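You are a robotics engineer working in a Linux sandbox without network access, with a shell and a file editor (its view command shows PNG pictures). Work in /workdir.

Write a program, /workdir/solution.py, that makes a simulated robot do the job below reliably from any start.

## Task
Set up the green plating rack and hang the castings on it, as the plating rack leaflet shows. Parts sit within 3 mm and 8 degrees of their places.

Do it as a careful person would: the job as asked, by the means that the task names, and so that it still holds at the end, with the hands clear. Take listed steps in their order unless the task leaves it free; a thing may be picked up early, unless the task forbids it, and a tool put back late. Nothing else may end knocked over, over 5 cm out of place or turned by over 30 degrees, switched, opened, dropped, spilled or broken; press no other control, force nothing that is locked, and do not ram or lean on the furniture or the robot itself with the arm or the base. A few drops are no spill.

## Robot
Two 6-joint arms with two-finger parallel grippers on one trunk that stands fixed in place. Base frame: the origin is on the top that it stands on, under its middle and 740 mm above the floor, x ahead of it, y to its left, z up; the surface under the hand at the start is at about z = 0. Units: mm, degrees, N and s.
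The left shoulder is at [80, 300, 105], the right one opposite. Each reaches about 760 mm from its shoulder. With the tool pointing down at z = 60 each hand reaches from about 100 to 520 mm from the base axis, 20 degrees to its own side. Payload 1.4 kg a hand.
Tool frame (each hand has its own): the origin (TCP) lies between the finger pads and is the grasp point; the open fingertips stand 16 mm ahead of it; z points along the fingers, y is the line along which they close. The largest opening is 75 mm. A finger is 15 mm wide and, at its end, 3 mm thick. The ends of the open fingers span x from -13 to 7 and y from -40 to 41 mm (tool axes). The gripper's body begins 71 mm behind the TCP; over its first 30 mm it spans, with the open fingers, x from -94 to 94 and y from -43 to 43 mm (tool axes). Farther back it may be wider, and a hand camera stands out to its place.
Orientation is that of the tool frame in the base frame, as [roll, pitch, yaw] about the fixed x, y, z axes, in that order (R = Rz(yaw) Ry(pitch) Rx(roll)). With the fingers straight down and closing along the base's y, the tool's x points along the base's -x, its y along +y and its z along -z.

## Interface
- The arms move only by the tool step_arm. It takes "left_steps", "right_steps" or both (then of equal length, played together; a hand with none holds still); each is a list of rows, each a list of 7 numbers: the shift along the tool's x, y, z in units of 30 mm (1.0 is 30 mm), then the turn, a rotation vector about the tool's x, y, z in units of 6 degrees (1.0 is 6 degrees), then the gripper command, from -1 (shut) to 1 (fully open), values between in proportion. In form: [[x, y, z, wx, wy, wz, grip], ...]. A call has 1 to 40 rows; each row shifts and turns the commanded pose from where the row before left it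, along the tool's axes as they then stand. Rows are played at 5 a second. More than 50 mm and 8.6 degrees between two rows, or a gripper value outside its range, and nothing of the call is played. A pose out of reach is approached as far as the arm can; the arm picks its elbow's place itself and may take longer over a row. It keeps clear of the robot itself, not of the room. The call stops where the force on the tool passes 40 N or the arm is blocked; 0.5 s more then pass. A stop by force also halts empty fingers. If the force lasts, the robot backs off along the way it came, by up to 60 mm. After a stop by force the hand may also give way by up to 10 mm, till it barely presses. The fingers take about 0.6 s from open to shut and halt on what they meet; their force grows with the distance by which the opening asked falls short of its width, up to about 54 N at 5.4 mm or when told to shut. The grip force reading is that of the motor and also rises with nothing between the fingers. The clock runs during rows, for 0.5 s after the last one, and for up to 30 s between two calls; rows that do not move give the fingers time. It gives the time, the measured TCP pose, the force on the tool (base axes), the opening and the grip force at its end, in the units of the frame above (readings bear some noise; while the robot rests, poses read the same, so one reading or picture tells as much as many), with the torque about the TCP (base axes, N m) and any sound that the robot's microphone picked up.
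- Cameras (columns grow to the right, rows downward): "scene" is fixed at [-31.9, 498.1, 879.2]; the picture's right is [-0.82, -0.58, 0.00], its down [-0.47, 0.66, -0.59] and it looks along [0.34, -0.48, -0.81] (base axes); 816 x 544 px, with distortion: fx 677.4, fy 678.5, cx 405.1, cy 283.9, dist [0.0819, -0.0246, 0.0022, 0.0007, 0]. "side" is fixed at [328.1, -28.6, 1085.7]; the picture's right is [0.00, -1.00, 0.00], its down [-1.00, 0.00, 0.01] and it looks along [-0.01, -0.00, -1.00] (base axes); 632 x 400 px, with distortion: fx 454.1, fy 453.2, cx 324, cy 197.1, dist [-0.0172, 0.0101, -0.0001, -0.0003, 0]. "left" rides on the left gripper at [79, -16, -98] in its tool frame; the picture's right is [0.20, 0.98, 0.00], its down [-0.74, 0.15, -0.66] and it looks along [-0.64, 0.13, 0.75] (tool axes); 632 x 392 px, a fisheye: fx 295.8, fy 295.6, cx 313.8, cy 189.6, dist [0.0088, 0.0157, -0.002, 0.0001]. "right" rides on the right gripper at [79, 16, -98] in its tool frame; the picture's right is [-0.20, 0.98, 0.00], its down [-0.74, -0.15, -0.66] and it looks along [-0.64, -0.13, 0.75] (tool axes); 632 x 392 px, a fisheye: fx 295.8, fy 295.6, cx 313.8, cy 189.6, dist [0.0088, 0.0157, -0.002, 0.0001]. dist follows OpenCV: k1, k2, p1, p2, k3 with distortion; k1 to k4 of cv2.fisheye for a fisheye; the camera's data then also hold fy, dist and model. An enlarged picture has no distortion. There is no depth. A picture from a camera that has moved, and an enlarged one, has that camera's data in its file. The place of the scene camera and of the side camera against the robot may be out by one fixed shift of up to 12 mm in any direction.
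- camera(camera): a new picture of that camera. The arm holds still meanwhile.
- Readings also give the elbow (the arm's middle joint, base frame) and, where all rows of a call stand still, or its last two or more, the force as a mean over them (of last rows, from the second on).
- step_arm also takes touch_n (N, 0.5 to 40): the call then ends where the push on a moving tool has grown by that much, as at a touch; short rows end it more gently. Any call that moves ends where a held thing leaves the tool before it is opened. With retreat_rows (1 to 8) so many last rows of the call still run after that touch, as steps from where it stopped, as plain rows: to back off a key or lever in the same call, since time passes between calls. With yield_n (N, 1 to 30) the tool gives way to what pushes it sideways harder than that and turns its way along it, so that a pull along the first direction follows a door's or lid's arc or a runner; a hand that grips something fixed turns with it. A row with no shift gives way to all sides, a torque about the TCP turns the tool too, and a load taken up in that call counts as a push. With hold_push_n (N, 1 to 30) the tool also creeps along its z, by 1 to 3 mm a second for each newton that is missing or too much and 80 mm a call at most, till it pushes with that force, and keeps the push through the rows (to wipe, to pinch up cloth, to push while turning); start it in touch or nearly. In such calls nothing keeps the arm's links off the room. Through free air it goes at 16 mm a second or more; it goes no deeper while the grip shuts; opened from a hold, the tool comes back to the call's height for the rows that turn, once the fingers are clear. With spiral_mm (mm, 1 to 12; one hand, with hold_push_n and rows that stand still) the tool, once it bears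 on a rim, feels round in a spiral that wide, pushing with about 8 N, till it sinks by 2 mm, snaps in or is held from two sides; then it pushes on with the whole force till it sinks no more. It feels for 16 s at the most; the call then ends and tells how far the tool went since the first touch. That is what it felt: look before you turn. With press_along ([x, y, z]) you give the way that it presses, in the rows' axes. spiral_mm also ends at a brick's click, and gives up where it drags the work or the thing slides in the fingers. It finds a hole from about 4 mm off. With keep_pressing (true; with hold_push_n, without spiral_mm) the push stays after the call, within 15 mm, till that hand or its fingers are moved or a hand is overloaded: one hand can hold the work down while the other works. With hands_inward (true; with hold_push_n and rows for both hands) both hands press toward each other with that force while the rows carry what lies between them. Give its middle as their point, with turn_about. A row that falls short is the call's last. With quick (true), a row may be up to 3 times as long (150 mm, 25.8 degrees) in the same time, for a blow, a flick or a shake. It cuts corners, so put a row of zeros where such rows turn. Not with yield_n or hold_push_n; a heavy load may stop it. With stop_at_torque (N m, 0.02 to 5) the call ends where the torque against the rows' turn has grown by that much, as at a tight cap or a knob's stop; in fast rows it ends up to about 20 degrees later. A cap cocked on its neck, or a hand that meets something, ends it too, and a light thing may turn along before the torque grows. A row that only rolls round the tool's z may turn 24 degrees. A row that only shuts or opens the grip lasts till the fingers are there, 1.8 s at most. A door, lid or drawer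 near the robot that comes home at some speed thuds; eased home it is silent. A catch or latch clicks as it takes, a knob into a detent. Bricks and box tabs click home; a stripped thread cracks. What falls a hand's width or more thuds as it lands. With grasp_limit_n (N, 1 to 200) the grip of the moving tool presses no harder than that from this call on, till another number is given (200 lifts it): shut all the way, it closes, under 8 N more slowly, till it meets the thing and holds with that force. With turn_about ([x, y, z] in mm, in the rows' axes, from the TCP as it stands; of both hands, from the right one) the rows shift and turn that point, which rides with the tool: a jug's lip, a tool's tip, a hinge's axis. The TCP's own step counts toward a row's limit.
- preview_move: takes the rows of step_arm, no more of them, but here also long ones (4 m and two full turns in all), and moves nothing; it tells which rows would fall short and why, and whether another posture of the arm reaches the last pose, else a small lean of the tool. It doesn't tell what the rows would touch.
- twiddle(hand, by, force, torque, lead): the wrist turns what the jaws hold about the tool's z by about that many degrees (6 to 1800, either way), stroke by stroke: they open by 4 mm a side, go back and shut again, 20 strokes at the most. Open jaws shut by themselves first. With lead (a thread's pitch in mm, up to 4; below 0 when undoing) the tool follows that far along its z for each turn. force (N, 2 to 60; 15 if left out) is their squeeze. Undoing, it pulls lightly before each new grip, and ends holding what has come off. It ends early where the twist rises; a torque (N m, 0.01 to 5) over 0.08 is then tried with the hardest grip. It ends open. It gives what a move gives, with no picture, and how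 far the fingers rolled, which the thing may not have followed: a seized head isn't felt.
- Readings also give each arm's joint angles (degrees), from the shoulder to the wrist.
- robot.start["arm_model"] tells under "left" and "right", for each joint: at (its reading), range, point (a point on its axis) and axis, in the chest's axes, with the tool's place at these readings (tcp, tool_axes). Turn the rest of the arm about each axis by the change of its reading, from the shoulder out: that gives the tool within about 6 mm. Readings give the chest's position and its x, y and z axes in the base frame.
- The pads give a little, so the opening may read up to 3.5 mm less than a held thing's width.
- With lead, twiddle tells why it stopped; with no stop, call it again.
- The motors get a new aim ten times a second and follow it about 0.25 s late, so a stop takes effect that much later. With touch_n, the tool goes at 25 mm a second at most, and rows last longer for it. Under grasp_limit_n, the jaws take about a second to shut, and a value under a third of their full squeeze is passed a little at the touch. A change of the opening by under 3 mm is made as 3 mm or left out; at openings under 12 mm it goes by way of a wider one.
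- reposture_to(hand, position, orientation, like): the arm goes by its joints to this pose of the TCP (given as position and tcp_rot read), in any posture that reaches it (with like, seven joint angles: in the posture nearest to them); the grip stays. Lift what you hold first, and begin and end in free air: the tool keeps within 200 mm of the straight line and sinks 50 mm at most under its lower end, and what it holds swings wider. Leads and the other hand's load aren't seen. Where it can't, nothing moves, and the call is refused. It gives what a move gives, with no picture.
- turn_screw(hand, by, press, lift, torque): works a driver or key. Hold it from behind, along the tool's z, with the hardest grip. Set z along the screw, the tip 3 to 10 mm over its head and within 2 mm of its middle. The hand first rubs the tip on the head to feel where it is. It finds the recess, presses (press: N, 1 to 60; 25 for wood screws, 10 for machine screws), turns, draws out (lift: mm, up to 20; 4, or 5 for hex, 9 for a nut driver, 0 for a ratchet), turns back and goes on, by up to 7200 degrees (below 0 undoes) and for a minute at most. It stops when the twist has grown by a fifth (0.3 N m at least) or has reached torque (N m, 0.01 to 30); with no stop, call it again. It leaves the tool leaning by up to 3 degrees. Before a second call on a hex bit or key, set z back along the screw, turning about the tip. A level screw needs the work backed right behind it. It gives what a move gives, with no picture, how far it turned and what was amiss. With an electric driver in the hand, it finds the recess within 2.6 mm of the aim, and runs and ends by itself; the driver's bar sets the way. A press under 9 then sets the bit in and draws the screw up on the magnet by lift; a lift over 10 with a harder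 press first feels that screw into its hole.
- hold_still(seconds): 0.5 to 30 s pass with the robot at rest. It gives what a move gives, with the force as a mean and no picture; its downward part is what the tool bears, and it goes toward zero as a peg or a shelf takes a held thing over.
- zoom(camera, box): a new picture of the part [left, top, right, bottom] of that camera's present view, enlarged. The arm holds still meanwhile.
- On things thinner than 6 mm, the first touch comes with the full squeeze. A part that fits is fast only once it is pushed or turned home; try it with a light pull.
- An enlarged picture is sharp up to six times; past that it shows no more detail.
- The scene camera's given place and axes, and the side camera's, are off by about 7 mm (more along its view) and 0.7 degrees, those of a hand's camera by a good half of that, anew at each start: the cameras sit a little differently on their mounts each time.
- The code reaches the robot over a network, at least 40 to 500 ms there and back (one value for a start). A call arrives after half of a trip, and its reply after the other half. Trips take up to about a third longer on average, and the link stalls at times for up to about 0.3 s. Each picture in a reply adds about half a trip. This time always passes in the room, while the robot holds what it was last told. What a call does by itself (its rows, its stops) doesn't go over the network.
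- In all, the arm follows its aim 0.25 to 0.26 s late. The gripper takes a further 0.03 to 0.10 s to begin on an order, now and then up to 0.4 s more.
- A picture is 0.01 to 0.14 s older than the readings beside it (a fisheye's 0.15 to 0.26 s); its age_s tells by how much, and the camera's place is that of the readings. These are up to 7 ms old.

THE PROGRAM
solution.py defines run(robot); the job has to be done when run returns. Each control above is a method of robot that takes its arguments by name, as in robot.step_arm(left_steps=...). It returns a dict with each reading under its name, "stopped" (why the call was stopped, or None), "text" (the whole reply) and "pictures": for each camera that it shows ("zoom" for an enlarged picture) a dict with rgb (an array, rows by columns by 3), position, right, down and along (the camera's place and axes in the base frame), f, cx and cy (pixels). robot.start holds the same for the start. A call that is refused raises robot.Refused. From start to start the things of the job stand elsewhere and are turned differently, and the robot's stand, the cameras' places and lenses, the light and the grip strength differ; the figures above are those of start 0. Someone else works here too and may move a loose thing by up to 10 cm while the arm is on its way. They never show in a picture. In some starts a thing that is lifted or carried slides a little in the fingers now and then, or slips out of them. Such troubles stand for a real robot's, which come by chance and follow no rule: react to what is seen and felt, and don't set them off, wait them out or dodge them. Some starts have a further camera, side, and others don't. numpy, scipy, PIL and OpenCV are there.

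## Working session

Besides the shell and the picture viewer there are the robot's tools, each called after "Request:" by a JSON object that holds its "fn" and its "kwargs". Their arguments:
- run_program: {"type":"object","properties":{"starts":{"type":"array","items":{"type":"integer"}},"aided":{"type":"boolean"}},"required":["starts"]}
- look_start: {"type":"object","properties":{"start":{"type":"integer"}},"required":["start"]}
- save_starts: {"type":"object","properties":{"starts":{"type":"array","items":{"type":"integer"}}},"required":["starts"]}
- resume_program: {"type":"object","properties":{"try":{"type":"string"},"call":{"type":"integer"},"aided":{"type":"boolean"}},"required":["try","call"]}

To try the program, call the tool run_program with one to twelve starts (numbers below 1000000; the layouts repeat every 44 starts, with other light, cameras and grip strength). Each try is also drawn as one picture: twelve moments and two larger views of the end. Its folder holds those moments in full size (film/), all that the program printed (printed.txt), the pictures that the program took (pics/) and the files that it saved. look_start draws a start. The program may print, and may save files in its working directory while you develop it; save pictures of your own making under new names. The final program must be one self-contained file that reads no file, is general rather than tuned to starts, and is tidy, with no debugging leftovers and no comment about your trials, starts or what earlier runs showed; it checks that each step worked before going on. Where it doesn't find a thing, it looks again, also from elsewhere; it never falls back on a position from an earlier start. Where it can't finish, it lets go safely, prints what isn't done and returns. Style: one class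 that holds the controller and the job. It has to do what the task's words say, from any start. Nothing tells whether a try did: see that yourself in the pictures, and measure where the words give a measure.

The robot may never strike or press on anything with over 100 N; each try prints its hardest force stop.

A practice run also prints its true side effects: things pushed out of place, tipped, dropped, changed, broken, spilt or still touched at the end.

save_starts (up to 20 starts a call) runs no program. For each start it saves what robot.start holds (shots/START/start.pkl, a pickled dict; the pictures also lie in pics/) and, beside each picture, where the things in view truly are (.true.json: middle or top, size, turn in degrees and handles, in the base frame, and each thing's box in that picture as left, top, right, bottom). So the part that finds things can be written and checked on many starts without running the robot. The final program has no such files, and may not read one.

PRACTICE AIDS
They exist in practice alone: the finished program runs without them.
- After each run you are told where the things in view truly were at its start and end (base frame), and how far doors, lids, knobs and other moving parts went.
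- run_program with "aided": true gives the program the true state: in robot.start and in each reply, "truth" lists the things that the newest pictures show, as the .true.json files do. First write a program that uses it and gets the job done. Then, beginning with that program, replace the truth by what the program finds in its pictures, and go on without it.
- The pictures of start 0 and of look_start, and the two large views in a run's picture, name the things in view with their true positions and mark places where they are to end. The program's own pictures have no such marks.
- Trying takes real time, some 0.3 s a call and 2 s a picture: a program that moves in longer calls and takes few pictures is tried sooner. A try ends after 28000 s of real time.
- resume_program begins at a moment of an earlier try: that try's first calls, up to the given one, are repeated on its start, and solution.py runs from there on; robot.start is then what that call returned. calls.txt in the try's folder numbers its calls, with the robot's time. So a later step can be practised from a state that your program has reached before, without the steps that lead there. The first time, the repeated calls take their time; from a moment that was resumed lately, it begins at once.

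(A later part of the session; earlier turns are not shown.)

```bash
cd /workdir && cat src/p3.py
```

```text
# ---------------------------------------------------------------- the job's parts, seats and grasps

def seats():
    """The leaflet's steps in order: each part's kind, its pose in the rack's frame and the bar that it hangs on."""
    def seat(kind, pose, base=None):
        return Bag(kind=kind, pose=pose, base=base, thing=None, attempts=0)

    bars = [seat('bar', frame(x, 0, top - POCKET_DEPTH + 9)) for x, top in POCKETS]
    castings = [seat(kind, bar.pose @ frame(-13.5, y, -7 - np.sqrt((radius - WALL) ** 2 - 2.5 ** 2)), bar)
                for (kind, radius), bar in zip(RADIUS.items(), bars[::-1]) for y in PRONGS[::-1]]
    return bars + castings + [seat('hook', frame(POST_X, y, POST_TOP + 6.9)) for y in (POST_Y, -POST_Y)]


def resting(kind):
    """The ways in which a part lies on a level top, the usual one first."""
    if kind in RADIUS:
        return [frame(z=RADIUS[kind]), frame(z=3.5, ry=90)]
    if kind == 'hook':
        return [frame(z=6.5, rx=96), frame(z=6.5, rx=-96)]
    return [frame(z=9), frame(z=3, ry=90), frame(z=9.3, ry=-150)]


def grasp(at, tilt, pad_x, pad_z, width, cost):
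    """A tool pose in a part's frame: down on to `at`, tilted toward its x, with that spot of the pads on it."""
    pose = at @ frame(ry=180 - tilt) @ frame(-pad_x, 0, -pad_z)
    return Bag(pose=pose, width=width, cost=cost)


def grasps(kind):
    if kind in RADIUS:
        deep = (1, 12) if kind == 'medium hoop' else (.5, 11)
        ways = [(tilt, *deep) for tilt in (45, 39, 32, 54, 20, 5, -15)]
        ways += [(62, -2.3, 13.7), (70, -1.5, 14.2), (80, -.5, 14), (90, 1, 13.7)]
        return [grasp(np.eye(4), *way, 2 * RADIUS[kind], abs(way[0] - 43) / 10) for way in ways]
    if kind == 'bar':
        ways = [(60, 14), (60, 24), (60, 2), (55, -12), (45, 14), (45, 25), (45, 34), (30, 34), (35, 40), (25, 45), (15, 49)]
        return [grasp(frame(0, end * along, max(1.5, tilt / 2 - 20), rz=-90 * end), tilt, 1, 12, 6,
                      abs(tilt - 14) / 15 + (60 - along) / 15) for along, tilt in ways for end in (1, -1)]
    return [grasp(frame(rx=90 * face) @ frame(rz=90 * face * end), tilt, 1 + 1.5 * end, 13, 11.8, abs(tilt + 20) / 15)
            for tilt in (-20, -10, 0, 15) for face in (1, -1) for end in (1, -1)]


def shifting_grasps(kind):
    """Further grasps, which serve only to move a part out of a narrow place."""
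    if kind in RADIUS:
        return ([grasp(frame(z=RADIUS[kind] - 2, rz=90), tilt, 1, 12.5, 7, 2) for tilt in (0, 30, -25)]
                + [grasp(np.eye(4), -32, .5, 11, 2 * RADIUS[kind], 3)])
    if kind == 'bar':
        ways = [(0, 0), (0, -20), (30, 0), (30, -20), (55, -10), (95, -10), (-85, 25), (-105, 14), (-105, 40)]
        return [grasp(frame(0, -end * along, 1.5, rz=-90 * end), tilt, 1, 12, 6, 1 + abs(along) / 20)
                for along, tilt in ways for end in (1, -1)]
    spots = [(frame(), 11.8, 0)] + [(spot, 5.6, lean) for lean in (0, -25, 25) for spot in (
        frame(z=-18), frame(z=20), frame(3.8, 0, 35.2, ry=45), frame(13, 0, 39, ry=90), frame(26, 0, 22))]
    return [grasp(spot @ frame(rz=lean) @ frame(rx=90 * face) @ frame(rz=90 * end), tilt, 1 + tilt / 15, 14, width,
                  1 + abs(tilt) / 30 + 3 * (width < 6) + abs(lean) / 12)
            for spot, width, lean in spots for tilt in (0, -30, 35) for face in (1, -1) for end in (1, -1)]


def likenesses(kind):
    """The turns that leave a part as it is."""
    if kind not in RADIUS:
        return np.eye(4)[None]
    return np.array([frame(rz=flip) @ frame(rx=roll) for flip in (0, 180) for roll in range(0, 360, 9)])


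PARTS = ['bar', *RADIUS, 'hook']
GRASPS = {kind: grasps(kind) for kind in PARTS}
TURNING_GRASPS = [grasp(frame(z=2, rz=way), tilt, 1.5, 12, 11.8, abs(tilt - 45) / 15)
                  for tilt in (45, 35, 60) for way in (0, 90, -90, 180)]
SHIFTING_GRASPS = {kind: GRASPS[kind] + shifting_grasps(kind) for kind in PARTS}
LIKENESSES = {kind: likenesses(kind) for kind in PARTS}
TRAY_SLOTS = [(kind, frame(x, y, 5 + RADIUS[kind])) for kind, y in (('medium hoop', -3.8), ('large hoop', 52.2))
              for x in (-60, -20, 20, 60)]

SPARE_OPENING = 14.
BACK_OFF = 28.
ATTEMPTS = 10
TIGHT = 20.  # the cost of a reach that leaves no margin
THREADING = {'ring': 9.5, 'medium hoop': 11., 'large hoop': 11.}  # how high a casting is held to pass the prong's lip
SEAT_PLAY = {'bar': [2., 1., .5], 'hook': [3., 3., 6.], **dict.fromkeys(RADIUS, [1., 1., 6.])}  # likely turns
PARKED = np.array([0., -25, 110, 80, 0, 0])
MAST = np.array([[np.interp(z, [90, 570, 760], [0, -168, -120]), 0, z, 48 if z < 60 else 32] for z in range(0, 760, 30)])
# An arm's errors: joint offsets, sag and play, then the tool's pose and the foot's place.
ARM_SIGMAS = np.r_[[2.] * 6, [.15] * 6, [.12] * 6, [1.5] * 3, [.4] * 3, [3.] * 3]
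ARM_GUESS = np.r_[[0.] * 12, [-.14, -.04, -.04, -.12, -.14, -.18], [0.] * 9]
# A joint's lag: its friction, the friction's growth with load, its sag under load; then the drift of the command.
LAG_GUESS = np.r_[.41, .18, .55, .58, .68, .62, 0, .12, .04, .15, .12, 0, 0, -.03, -.02, [0.] * 6]
LAG_SIGMAS = np.r_[[.2] * 6, 0, .035, .04, .08, .08, 0, [.035] * 6, [.3] * 3]
LEAST_STEP = np.array([.12, .35, .25, .15, .15, .15])  # friction lets no joint move by less
REACH = np.array([7., 7, 6, 4, 4, 2.5])  # mm for a degree of each joint
HOME_GROUND = CORNERS[::2, :2] * [400, 385] + [140, 0]  # what the arms cover at the start
MAP_LOW, MAP_HIGH, MAP_CELL = np.array([-40, -800]), np.array([800, 800]), 4
MAP_CELLS = np.mgrid[MAP_LOW[0]:MAP_HIGH[0]:MAP_CELL, MAP_LOW[1]:MAP_HIGH[1]:MAP_CELL, 0:1][..., 0].transpose(1, 2, 0)


def map_cells(points):
    return tuple(np.clip((points[:, :2] - MAP_LOW) / MAP_CELL + .5, 0, np.subtract(MAP_CELLS.shape[:2], 1)).astype(int).T)


def cheapest(options):
    return min(options, key=lambda option: option.cost, default=None)


class Setback(Exception):
    """A step did not work out; the job looks again and goes on."""


class PlatingRackJob:
    def __init__(self, robot):
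        self.robot = robot
        self.lenses = dict(robot.start['pictures'])
        self.fixed = {name: self.given_pose(lens) for name, lens in self.lenses.items() if name in ('scene', 'side')}
        size = len(ARM_GUESS)
        self.arms = [self.new_arm('left', 1, slice(0, size)), self.new_arm('right', -1, slice(size, 2 * size))]
        self.read(robot.start)
        self.errors = np.r_[ARM_GUESS, ARM_GUESS, 0, 0, 0]  # those of both arms, then the rack's x, y and heading
        self.errors_cov = np.diag(np.square(np.r_[ARM_SIGMAS, ARM_SIGMAS, 15, 15, 2]))
        self.seats = seats()
        self.rack = Bag(kind='frame', pose=np.eye(4), seat=None)
        self.things = []
        self.tries = []
        self.busy = None
        self.in_doubt = True
        self.overviews = []
        self.clutter_depth = np.full((MAP_HIGH - MAP_LOW) // MAP_CELL, -200., np.float32)
        self.clutter_tall = np.zeros(self.clutter_depth.shape, bool)
        self.open_table = np.zeros(self.clutter_depth.shape, bool)
        self.walls = ConvexHull(HOME_GROUND).equations
        self.arm_room = 30.

    @staticmethod
    def given_pose(lens):
        pose = frame(*lens['position'])
        pose[:3, :3] = Rotation.from_matrix(np.array([lens['right'], lens['down'], lens['along']]).T).as_matrix()
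        return pose

    def new_arm(self, name, side, part):
        start = self.robot.start
        tool = frame(*start[name + '_position'])
        tool[:3, :3] = Rotation.from_euler('xyz', start[name + '_tcp_rot'], degrees=True).as_matrix()
        q = angles_for(side, tool)
        return Bag(name=name, side=side, part=part, q=q, aim=q.copy(), play=np.zeros(6), grip=75., opening=75.,
                   mount=inv(tool) @ self.given_pose(self.lenses[name]), mount_cov=spread([2.2, 2.2, 4.5, .2, .2, .3]),
                   trim=np.eye(4), lag=LAG_GUESS, lag_cov=np.diag(np.square(LAG_SIGMAS)), told=None,
                   held=None, hold=None, first_hold=None, width=0., in_step=False, way_out=[], body_room=12., bumps=[])

    # ------------------------------------------------------------ moving an arm

    def read(self, reply):
        for arm in self.arms:
            arm.told = [float(angle) for angle in reply[arm.name + '_joint angles']]
            q = (np.delete(arm.told, 2) - [0, 0, 0, 0, 90, 0]) * [-arm.side, 1, 1, 1, -arm.side, -arm.side]
            frames = chain(arm.side, q)
            rows = jacobian(frames, frames[-1, :3, 3])[:3]
            q += rows.T @ np.linalg.solve(rows @ rows.T + np.eye(3), reply[arm.name + '_position'] - frames[-1, :3, 3])
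            arm.play = np.clip(arm.play + np.where(abs(q - arm.q) > .08, q - arm.q, 0) / .18, -1, 1)
            arm.q, arm.opening = q, reply[arm.name + '_gripper_width']

    def tool_pose(self, arm, q=None, errors=None):
        """Where the tool truly is, now or at the joint readings q."""
        q, play = (arm.q, arm.play) if q is None else (q, 0)
        own = (self.errors if errors is None else errors)[arm.part]
        true = q + own[:6] + own[6:12] * gravity(chain(arm.side, q)) + own[12:18] * play
        return frame(*own[24:]) @ chain(arm.side, true)[-1] @ frame(*own[18:24]) @ arm.trim

    def solve(self, arm, pose):
        """The joint readings at which the tool truly has this pose."""
        q = ideal = angles_for(arm.side, pose)
        for _ in range(3):
            if leeway(q) > -10:
                q = q + ideal - angles_for(arm.side, self.tool_pose(arm, q))
        return q

    @staticmethod
    def lag_terms(arm, q, way):
        """What each joint's lag depends on, and the covariance of what that leaves open."""
        frames = chain(arm.side, q)
        load, drift = gravity(frames), np.linalg.pinv(jacobian(frames, frames[-1, :3, 3]))[:, :3]
        return (np.hstack([np.diag(way), np.diag(way * abs(load)), np.diag(load), drift]),
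                .5 ** 2 * drift @ drift.T + np.diag(np.square([.04, .08, .08, .14, .13, .14])))

    def lag(self, arm, q, way):
        """How far each joint comes to rest behind its command."""
        return self.lag_terms(arm, q, way)[0] @ arm.lag

    def learn_lag(self, arm, way):
        arm.lag_cov[-3:, -3:] += .15 ** 2 * np.eye(3)
        terms, noise = self.lag_terms(arm, arm.q, way)
        moved = way != 0
        terms, surprise = terms[moved], (arm.aim - arm.q - terms @ arm.lag)[moved]
        weight = inv(terms @ arm.lag_cov @ terms.T + noise[moved][:, moved])
        gain = arm.lag_cov @ terms.T @ weight
        arm.lag = arm.lag + gain @ surprise / max(1, np.sqrt(surprise @ weight @ surprise / 15))
        arm.lag_cov -= gain @ terms @ arm.lag_cov

    def play_rows(self, arm, aims, **options):
        poses = [chain(arm.side, q)[-1] for q in [arm.aim] + aims]
        rows = [[*map(float, twist(inv(a) @ b) / [30, 30, 30, 6, 6, 6]), arm.grip / 37.5 - 1]
                for a, b in zip(poses, poses[1:])]
        for first in range(0, len(rows), 40):
            reply = self.robot.step_arm(**{arm.name + '_steps': rows[first:first + 40]}, **options)
            self.read(reply)
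            arm.aim = aims[first:first + 40][-1]
            if reply['stopped'] or 'leant' in reply['text']:
                arm.bumps.append(arm.q)
            if reply['stopped'] or 'short' in reply['text']:
                arm.in_step, self.busy = False, None
                if 'other arm' in reply['text']:
                    self.arm_room = min(self.arm_room + 12, 66)
                if "robot's body" in reply['text']:
                    arm.body_room = max(arm.body_room, self.body_gap(arm, arm.q) + 8)
                raise Setback(f"the {arm.name} arm stopped: {reply['stopped'] or 'a row fell short'}")

    def drive(self, arm, path, pace=30., free=True):
        """Moves smoothly through these joint readings, by up to `pace` mm a row, aiming ahead by the joints' lag."""
        self.get_in_step(arm)
        aims, lengths, q, play, slack = [arm.aim], [0.], arm.q, arm.play, self.errors[arm.part][12:18]
        for target in path:
            change = target - q - slack * play
            way = np.sign(change) * (abs(change) > .6 * LEAST_STEP)
            before, q, play = q, np.where(way, target - slack * way, q), np.where(way, way, play)
            taut = before + self.lag(arm, before, .7 * way)
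            aims.append(np.where(way * (aims[-1] - taut) > 0, aims[-1], taut))
            aim, least = q + self.lag(arm, q, way), aims[-1] + np.clip(q - before, -.4, .4) * .7
            aims.append(np.clip(np.where(way * (least - aim) > 0, least, aim), LOWEST, HIGHEST))
        for a, b in zip(aims, aims[1:]):
            poses = [chain(arm.side, q)[-1] for q in np.linspace(a, b, 7)]
            steps = np.array([twist(inv(c) @ d) for c, d in zip(poses, poses[1:])]) * [1, 1, 1, 5, 5, 5]
            lengths.append(lengths[-1] + 6 * norm(steps.reshape(-1, 3), axis=1).max() + 1e-6)
        times = np.linspace(0, 1, 4 + int(1.5 * lengths[-1] / pace))[1:]
        along = lengths[-1] * np.r_[times ** 2 * (3 - 2 * times), 1]
        self.play_rows(arm, list(np.array([np.interp(along, lengths, column) for column in np.transpose(aims)]).T))
        self.learn_lag(arm, free * way * (way * (arm.q - before) > .25))

    def glide(self, arm, poses, pace=8., free=True):
        """Moves the tool through these poses in straight lines."""
        here, path = self.tool_pose(arm), []
        for pose in poses:
            change = twist(inv(here) @ pose)
            shares = np.linspace(0, 1, 2 + int(max(norm(change[:3]) / 30, norm(change[3:]) / 6)))[1:]
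            path += [self.solve(arm, here @ frame(*share * change)) for share in shares]
            here = pose
        if leeway(np.array(path)).min() < -1:
            raise Setback(f'out of reach of the {arm.name} arm')
        self.drive(arm, path, pace, free)

    def settle(self, arm, target, about, tolerance, free=True):
        """Nudges the fewest joints until the tool is at `target`, within a tolerance that holds in the frame `about`."""
        rider, tolerance, misses = inv(target) @ about, np.array(tolerance, float), [np.inf] * 3
        for _ in range(6 if free else 3):
            here = self.tool_pose(arm) @ rider
            miss = twist(inv(here) @ about) / tolerance
            misses.append(norm(miss))
            if abs(miss).max() < 1 or misses[-1] > .9 * misses[-4 if free else -3]:
                return
            rows = np.kron(np.eye(2), here[:3, :3].T) @ jacobian(chain(arm.side, arm.q), here[:3, 3]) / tolerance[:, None]
            choices, noise = [(miss @ miss, np.zeros(6))], self.lag_terms(arm, arm.q, np.zeros(6))[1]
            for used in list(itertools.product((False, True), repeat=6))[1:]:
                step = np.linalg.lstsq(rows * used, miss, rcond=None)[0] * used
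                step = np.sign(step) * np.maximum(abs(step), LEAST_STEP)
                choices.append((np.sum((miss - rows @ step) ** 2) + .6 * np.sum(rows * used @ noise * rows * used), step))
            step = min(choices, key=lambda choice: choice[0])[1]
            if not step.any():
                return
            self.drive(arm, [arm.q + self.errors[arm.part][12:18] * arm.play + step], 5., free)

    def set_grip(self, arm, opening):
        self.get_in_step(arm)
        arm.grip = float(np.clip(opening, 0, 75))
        self.play_rows(arm, [arm.aim] * 3)

    def get_in_step(self, arm):
        """Gives the arm a command that is known exactly, since rows only count from the last one."""
        if arm.in_step:
            return
        arm.aim, arm.in_step = np.clip(arm.q, LOWEST + .5, HIGHEST - .5), True
        arm.lag = np.r_[arm.lag[:-3], 0, 0, 0]
        arm.lag_cov[-3:], arm.lag_cov[:, -3:] = 0, 0
        pose = chain(arm.side, arm.aim)[-1]
        turned = Rotation.from_matrix(pose[:3, :3]).as_euler('xyz', degrees=True)
        try:
            self.read(self.robot.reposture_to(hand=arm.name, position=pose[:3, 3].tolist(),
                                              orientation=turned.tolist(), like=arm.told))
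        except self.robot.Refused:
            arm.lag_cov[-3:, -3:] = 6 ** 2 * np.eye(3)

    # ------------------------------------------------------------ keeping clear

    def body_balls(self, arm, q, tool, opening, first_link=10):
        hand = hand_balls(arm.side, round(opening))
        return np.vstack([np.c_[apply(tool, hand[:, :3]), hand[:, 3]], link_balls(chain(arm.side, q))[first_link:]])

    def other(self, arm):
        return self.arms[arm.side > 0]

    def robot_balls(self, arms):
        """Balls that cover the mast and, with the room that the robot keeps around them, these arms as they stand."""
        balls = np.vstack([np.zeros((0, 4))] + [self.body_balls(arm, arm.q, self.tool_pose(arm), 75, 0) for arm in arms])
        return np.vstack([MAST, balls[(balls[:, 3] < 1) | (balls[:, 3] > 6)] + [0, 0, 0, self.arm_room]])

    def body_gap(self, arm, q):
        """The distance from the open hand to its own foot and upper arm, to the mast's foot and to former bumps."""
        frames = chain(arm.side, q)
        hand, own = self.body_balls(arm, q, frames[-1], 75, -3), np.vstack([link_balls(frames)[:10], MAST[:4]])
        return min([(cdist(hand[:, :3], own[:, :3]) - hand[:, 3:] - own[:, 3]).min()]
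                   + [norm((q - bump) * REACH) / 2 - 10 for bump in arm.bumps])

    def clutter_gap(self, balls, cautious):
        """The distance to things that are not the job's.  They are taken to slope, or to be sheer if `cautious`."""
        depth, tall = self.clutter_depth[map_cells(balls)], self.clutter_tall[map_cells(balls)]
        above = np.where(tall, balls[:, 2] - 330 if cautious else (balls[:, 2] - 12 - 1.45 * depth) / 1.76, np.inf)
        return (np.maximum(-depth, np.minimum(above, balls[:, 2] - 22)) - balls[:, 3]).min()

    def gap(self, balls, others, ignored=(), enough=10., cautious=False):
        """The least distance from these balls to the table, the walls, the things about and the balls `others`."""
        sides = -balls[:, :2] @ self.walls[:, :2].T - self.walls[:, 2]
        gap = min(enough, (np.minimum(balls[:, 2], sides.min(1, initial=1e3)) - balls[:, 3]).min(), self.clutter_gap(balls, cautious))
        low, high = (balls[:, :3] - balls[:, 3:]).min(0), (balls[:, :3] + balls[:, 3:]).max(0)
        others = others[box_distance(others[:, :3] - (low + high) / 2, (high - low) / 2) < others[:, 3] + gap]
        if len(others):
            gap = min(gap, (cdist(balls[:, :3], others[:, :3]) - balls[:, 3:] - others[:, 3]).min())
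        for thing in self.things:
            shape = SHAPES[thing.kind]
            middle, size = apply(thing.pose, shape.middle), abs(thing.pose[:3, :3]) @ shape.half + 25
            if (middle + size > low).all() and (middle - size < high).all() and all(thing is not x for x in ignored):
                gap = gap_to(shape, thing.pose, balls, gap)
        return gap

    def gap_at(self, arm, q, others, cautious):
        tool = self.tool_pose(arm, q)
        balls = self.body_balls(arm, q, tool, max(arm.grip, arm.opening))
        if arm.held:
            load = SHAPES[arm.held.kind].balls
            balls = np.vstack([balls, np.c_[apply(tool @ arm.hold, load[:, :3]), load[:, 3]]])
        return self.gap(balls, others, [arm.held], min(16., self.body_gap(arm, q) + 10 - arm.body_room), cautious)

    def route(self, arm, goal, cautious):
        """Joint readings that lead to the goal clear of everything, or None."""
        others = self.robot_balls([self.other(arm)])
        ends = [arm.q, goal]
        end_gaps = [self.gap_at(arm, q, others, cautious) for q in ends]
        rng = np.random.default_rng(len(self.things))
        nodes = ends + [q + [0, -lift, fold, 0, 0, 0] for q in ends for lift in (7, 15, 28) for fold in (-10, 0, 18)]
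        nodes += [np.r_[q[0], PARKED[1:4] + [0, -raised, 0], q[4:] * roll] for q in ends for raised in (0, 25) for roll in (0, 1)]
        nodes += [arm.q + (goal - arm.q) * share + rng.normal([0, -15, -5, 0, 0, 0], [12, 14, 18, 15, 12, 15])
                  for share in np.linspace(0, 1, 40)]
        nodes += [self.solve(arm, frame(-back, 0, up) @ self.tool_pose(arm, q) @ frame(z=-out))
                  for q in ends for back, up, out in ((0, 45, 0), (0, 100, 0), (0, 0, 50), (0, 0, 110), (70, 30, 0))]

        def has_room(q):
            needed = min(gap - 2 + norm((q - end) * REACH) / 8 for gap, end in zip(end_gaps, ends))
            needed = min(needed, 13) if cautious else min(needed, 2 + needed / 4, 9)
            return self.gap_at(arm, q, others, cautious) >= needed

        nodes = np.array(ends + [q for q in nodes[2:] if leeway(q) > 3 and q[1] > PARKED[1] - 8 and has_room(q)])
        lengths = cdist(nodes * REACH, nodes * REACH) + 25
        cleared = set()

        def is_clear(a, b):
            if all(map(has_room, rng.permutation(np.linspace(nodes[a], nodes[b], 2 + int(lengths[a, b] / 18))[1:-1]))):
                cleared.add((a, b))
            else:
                lengths[a, b] = lengths[b, a] = np.inf
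            return (a, b) in cleared

        for _ in range(250):
            following, path = dijkstra(lengths, indices=1, return_predecessors=True)[1], [0]
            if following[0] < 0:
                break
            while path[-1] != 1:
                path.append(following[path[-1]])
            if all(leg in cleared or is_clear(*leg) for leg in zip(path, path[1:])):
                return list(nodes[path[1:]])
        return None

    def travel(self, arm, goal, grip=None, insist=True):
        """Goes to these joint readings by a clear way; if it insists, the other arm has to swing out of that."""
        if leeway(goal) < 0:
            raise Setback(f'out of reach of the {arm.name} arm')
        arm.grip = arm.grip if grip is None else float(grip)
        path = self.route(arm, goal, True) or self.route(arm, goal, False)
        if not path and insist:
            self.park(self.other(arm), -50 * arm.side, insist=False)
            path = self.route(arm, goal, False)
        if not path:
            raise Setback(f'no clear way for the {arm.name} arm')
        self.drive(arm, path, 24. if arm.held else 36.)

    def idle_swing(self, arm):
        toward = self.rack.pose[:2, 3] - np.multiply(JOINTS[0][0][:2], [1, arm.side])
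        return np.degrees(np.arctan2(toward[1], toward[0])) + 42 * arm.side

    def park(self, arm, swing=None, others=None, insist=True):
        """Folds an arm up, facing as near to `swing` as there is room; by default away from the rack."""
        others = self.robot_balls([self.other(arm)]) if others is None else others
        swing = self.idle_swing(arm) if swing is None else swing
        postures = [PARKED + [swing + turn, 0, -raised, 0, 0, 0] for turn in sorted(range(-60, 61, 15), key=abs)
                    for raised in (0, 25)]
        goal = max(postures, key=lambda q: self.gap_at(arm, q, others, True))
        if abs(goal - arm.q).max() > 4:
            self.travel(arm, goal, insist=insist)

    def room_for(self, arm, tool):
        """The balls that the other arm has to keep clear of when this one goes to that pose."""
        return np.vstack([self.robot_balls([arm]), self.body_balls(arm, self.solve(arm, tool), tool, 75) + [0, 0, 0, self.arm_room + 18]])

    def make_way(self, arm, tool):
        """Parks the other arm unless it is idle and well clear of where this one is going."""
        idle, others = self.other(arm), self.room_for(arm, tool)
        if self.busy is not arm or self.gap_at(idle, idle.q, others, False) < 15:
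            self.park(idle, others=others)
        self.busy = arm
```

```bash
cd /workdir && cat sm.sh lg.sh w.sh; ls -la runs/025_start3 | head -20; ls runs | tail -12
```

```text
#!/bin/bash
./lg.sh $1 | grep -E "TOUCH|PRINT|text|BLOCKED|take_out|shift_cast|turn_hook|Error|via \(|MOVED" | grep -v '!! [a-z]' | sed -E 's/ F \[.*//; s/^\[[0-9]+\] REVIEW (.)[a-z ]*/\1/; s/PRINT //; s/ hoop//; s/grasp.*via/via/; s/ degrees//; s/the arm would meet//; s/ yaw / y/; s/ TRUE (.*) [-0-9.]+\]/ T\1]/; s/array//' | grep -v "arm stopped" | cut -c1-${2:-110} | awk '{printf "%s; ",$0}' | cut -c1-${3:-2500}; echo
#!/bin/bash
# compact log of a run
grep -vE "text [a-z_]+ \['stops so far[^']*'\]$" /workdir/runs/$(printf %03d ${1%.*})_start$([[ $1 == *.* ]] && echo ${1#*.} || echo '*')/log.txt | sed -E "s/'stops so far[^']*', //; s/; the commanded pose is now the measured one//; s/ \(the readings are from after the stop\)//; s/hand out of reach, approached as far as the arm can//; s/\[ +/[/g; s/ +\]/]/g; s/ +/ /g; s/([ \[-])0\./\1./g; s/([0-9])\. /\1 /g; s/-?\. /0 /g; s/ [0-9]+s\/[0-9]+\]/]/; s/ v[0-9]+(left|right)//; s/sight_//; s/ sc / /; s/text step_arm/text/"
#!/bin/bash
# w.sh RUN from to [width]
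./lg.sh $1 | awk -F'[][]' -v a=$2 -v b=$3 '$2>=a && $2<=b' | grep -v "\] rack \[" | cut -c1-${4:-130}
total 32144
drwxr-xr-x  4 agent agent     4096 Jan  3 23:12 .
drwxr-xr-x 45 agent agent     4096 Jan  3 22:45 ..
-rw-r--r--  1 agent agent    12757 Jan  1  1970 calls.txt
-rw-r--r--  1 agent agent  9716876 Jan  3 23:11 dbg.pkl
drwxr-xr-x  2 agent agent     4096 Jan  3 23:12 film
-rw-r--r--  1 agent agent  1520498 Jan  1  1970 film.png
-rw-r--r--  1 agent agent    90809 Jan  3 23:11 log.txt
-rw-r--r--  1 agent agent 15030048 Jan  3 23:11 obs0000.pkl
-rw-r--r--  1 agent agent  6366106 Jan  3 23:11 obs0200.pkl
drwxr-xr-x  2 agent agent    20480 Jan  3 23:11 pics
-rw-r--r--  1 agent agent      189 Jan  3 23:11 printed.txt
-rw-r--r--  1 agent agent   113572 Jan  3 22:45 solution.py
022_start5
022_start7
023_start0
023_start2
024_start3
024_start4
024_start5
024_start7
025_start3
025_start4
025_start5
025_start7
```

```bash
cd /workdir && for s in 3 4 5 7; do echo == $s; ./sm.sh 25.$s 150 2500; done
```

```text
== 3
[112] -> left [232 279 9.] via (([485., 320., 9.]), 180) 14.0; [126] TOUCH -2.6 [-2.5 -3.1 1.9 .6 -.3 .1]; [130] the bar is not where it was; [262] -> right [424 -104 12.] via (([440., -160., 12.]), 30) 12.3; [275] TOUCH -1.5 [-.4 -.3 1.5 .3 .8 -.2]; [380] BLOCKED [-2.1 1.7 -.5 -.2 .8 .7] T[-2.2 2.5 4.4 1]; [455] BLOCKED [-2.3 1.6 -2 .3 .9 -.1] T[-4 .7 1.4 0]; [456] the large does not go into its seat; [461] TOUCH .7 [-.7 -.5 -.3 0 -.3 -.2]; [475] the large is not where it was; [488] the large is not where it was; [501] the large is not where it was; [514] the large is not where it was; [527] the large is not where it was; [537] -> right [253 -64 23.] via (([170., -80., 18.]), 120) 10.7; [540] the large is not where it was; [550] -> right [253 -64 23.] via (([170.,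 -80., 18.]), 120) 10.7; [552] the large is not where it was; [565] the large is not where it was; [579] the large is not where it was; [593] the large is not where it was; [607] the large is not where it was; [620] the large is not where it was; [659] the large is not where it was;  if D.bad>MAXBAD or sum(len(a.bumps) for a in s.arms)>2: raise KeyError('enough'); KeyError: 'enough'; 

== 4
[120] -> left [288 309 9.] via (([395., 360., 9.]), 90) 11.5; [132] TOUCH 1.1 [-.3 0 -1.1 -.1 .1 .2]; [136] the bar is not where it was; [165] the bar is not where it was; [194] the bar is not where it was; [227] the bar is not where it was; [363] -> right [233 -253 12.] via (([170., -240., 12.]), 90) 7.5; [375] TOUCH -.9 [-.7 -.2 .7 -.1 .1 .2]; [406] shift_casting ring; [519] shift_casting medium; [638] BLOCKED [-2.7 1 -.7 0 .8 .5] T[-3.3 1.7 4.4 -1]; [639] the large does not go into its seat; [644] TOUCH -.2 [-.9 1.3 1.2 -.3 -.4 .]; [661] the large is not where it was; [678] the large is not where it was; [697] the large is not where it was; [715] the large is not where it was; [733] the large is not where it was; [752] the large is not where it was; [770] the large is not where it was; [775] shift_casting medium; [790] shift_casting large; [846] turn_hook hook; [858] -> left [78 160 6.] via (([215., 280., 6.]), 120) 20.2; [871] TOUCH 1.1 [-1.1 -2 -1.4 .3 -.3 .2]; [894] BLOCKED [-.3 -.1 5.1 -.4 -.4 .]; [909] turn_hook hook; [930] not done: a large is missing from the rack; 

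== 5
[63] -> left [257 341 9.] via (([170., -80., 9.]), -60) 4.5; [66] the bar is not where it was; [124] -> left [441 406 9.] via (([170., -80., 9.]), -60) 6.8; [126] the bar is not where it was; [156] -> left [441 406 9.] via (([260., 320., 9.]), 150) 8.0; [158] the bar is not where it was; [189] -> left [441 406 9.] via (([260., 320., 9.]), 150) 7.9; [206] TOUCH 1.0 [-2 -1.3 -1 .4 -.5 .2]; [236] -> left [393 256 9.] via (([305., 280., 9.]), -60) 38.7; [248] TOUCH 1.1 [-3.9 -4 1.2 .6 -1.3 -.8]; [263] BLOCKED [-.4 -1.7 -11.1 -1.5 .7 -.1] T[-1.2 3.6 16.9 0]; [267] BLOCKED [0 -2.8 -10.2 -1.5 .6 -.2] T[-2.1 .6 18.9 0]; [274] BLOCKED [-1.6 -4.2 -6.5 -1.2 .8 -.3] T[-1.1 .6 17.9 0]; [291] BLOCKED [-1 -1.6 -4.5 -.4 .4 .1] T[-.2 2.7 10.9 0]; [304] BLOCKED [-.5 -1.2 -3.5 -.5 .1 -.1] T[.8 3.7 11.9 0]; [305] the bar does not go into its seat; [309] TOUCH 5.2 [-4.2 .2 -3.1 0 -.5 -.1]; [351] BLOCKED [-.1 -1.4 -3.8 -.5 0 -.] T[.8 2.7 10.9 0]; [418] text ['left : row 7 (row 7:  the other arm; short by 7.0 mm and .0)']; [424] TOUCH 13.5 [-10.7 -.7 -8.4 0 -.7 -.1]; [424] something is in the way of the ring; [428] TOUCH 11.0 [-9.2 .1 -6.3 0 -.7 .]; [453] text ['left : row 15 (row 15:  the other arm; short by 3.0 mm and .0)']; [459] TOUCH 10.5 [-8.6 .3 -6.3 0 -.7 -.2]; [688] BLOCKED [-4.2 2.1 -2.8 .6 1.3 -.3] T[-7.4 2.2 1.4 0]; [689] !! RACK MOVED [346.0, 86.0, 108.0] -86.0 0; [689] the large does not go into its seat; [694] TOUCH -1.2 [.5 0 1.2 -.2 -.3 .1]; [731] -> right [352 -81 22.] via (([215., -80., 18.]), 120) 9.4; [743] TOUCH .8 [-.9 .3 -.8 .1 -.2 -.1]; [758] the left hand does not see the rack where it was; [764] TOUCH -1.0 [0 1.2 1.4 0 -.5 -.2]; [831] -> right [433 -80 22.] via (([260., -80., 18.]), -30) 14.6; [843] TOUCH 1.1 [-3.1 -1 2.3 .1 -.9 -.4]; [845] text ['the right forearm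 leant on something, up to 11 N']; [846] text ['the right forearm leant on something, up to 14 N']; [856] the large does not go into its seat; [860] TOUCH 5.0 [-4 -1.3 -3.1 .3 -.2 -.2]; [926] -> left [453 5 23.] via (([215., ., 18.]), 120) 33.0; [929] the large is not where it was; [996] -> left [538 106 24.] via (([485., 240., 18.]), 120) 14.4; [999] the large is not where it was; [1065] no large can be taken; [1134] the large is not where it was; [1202] the large is not where it was; [1270] the large is not where it was;  if D.bad>MAXBAD or sum(len(a.bumps) for a in s.arms)>2: raise KeyError('enough'); KeyError: 'enough'; 

== 7
[112] -> left [374 247 8.] via (([215., 400., 9.]), 60) 37.2; [126] TOUCH .2 [.3 -.1 -.2 -.1 0 .2]; [131] the bar is not where it was; [244] text ['left : row 21 (row 21:  the other arm; short by 13.0 mm and 2.0)']; [246] text ['left : row 4 (row 4:  the other arm; short by 7.0 mm and 1.0)']; [293] -> right [473 -162 12.] via (([395., -280., 12.]), 0) 10.4; [305] TOUCH .7 [.2 -1.3 -.7 .3 -.1 .2]; [512] -> right [430 -95 17.] via (([260., -40., 18.]), 60) 10.0; [526] TOUCH -1.4 [.2 0 1.6 0 0 -.2]; [549] BLOCKED [-4.2 2 -.4 .1 .5 .2] T[-2.7 1.9 3.4 0]; [550] the large does not go into its seat; [554] TOUCH .7 [-1.2 0 .2 0 -.2 -.1]; [598] -> left [323 -72 19.] via (([215., -80., 18.]), 120) 9.9; [601] the large is not where it was; [647] the large is not where it was; [708] no large can be taken; [796] BLOCKED [1.8 .3 7.9 1.2 -3.3 -.2]; [808] BLOCKED [-.1 .1 -4.7 .3 .2 .]; [809] BLOCKED [.3 .1 -8.9 -.4 2.1 .4]; [815] BLOCKED [-.4 -.2 -5 .6 1.2 .]; [831] BLOCKED [-.5 -.2 -5.2 .4 .6 .]; [832] BLOCKED [-.8 -.3 -7.1 .4 .6 -.1]; [849] turn_hook hook; [866] -> left [141 117 7.] via (([170., 160., 6.]), 120) 7.8; [879] TOUCH 1.8 [.9 -1.1 -1.7 .1 .1 -.1];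 [917] turn_hook hook; [936] not done: a large is missing from the rack; 
```

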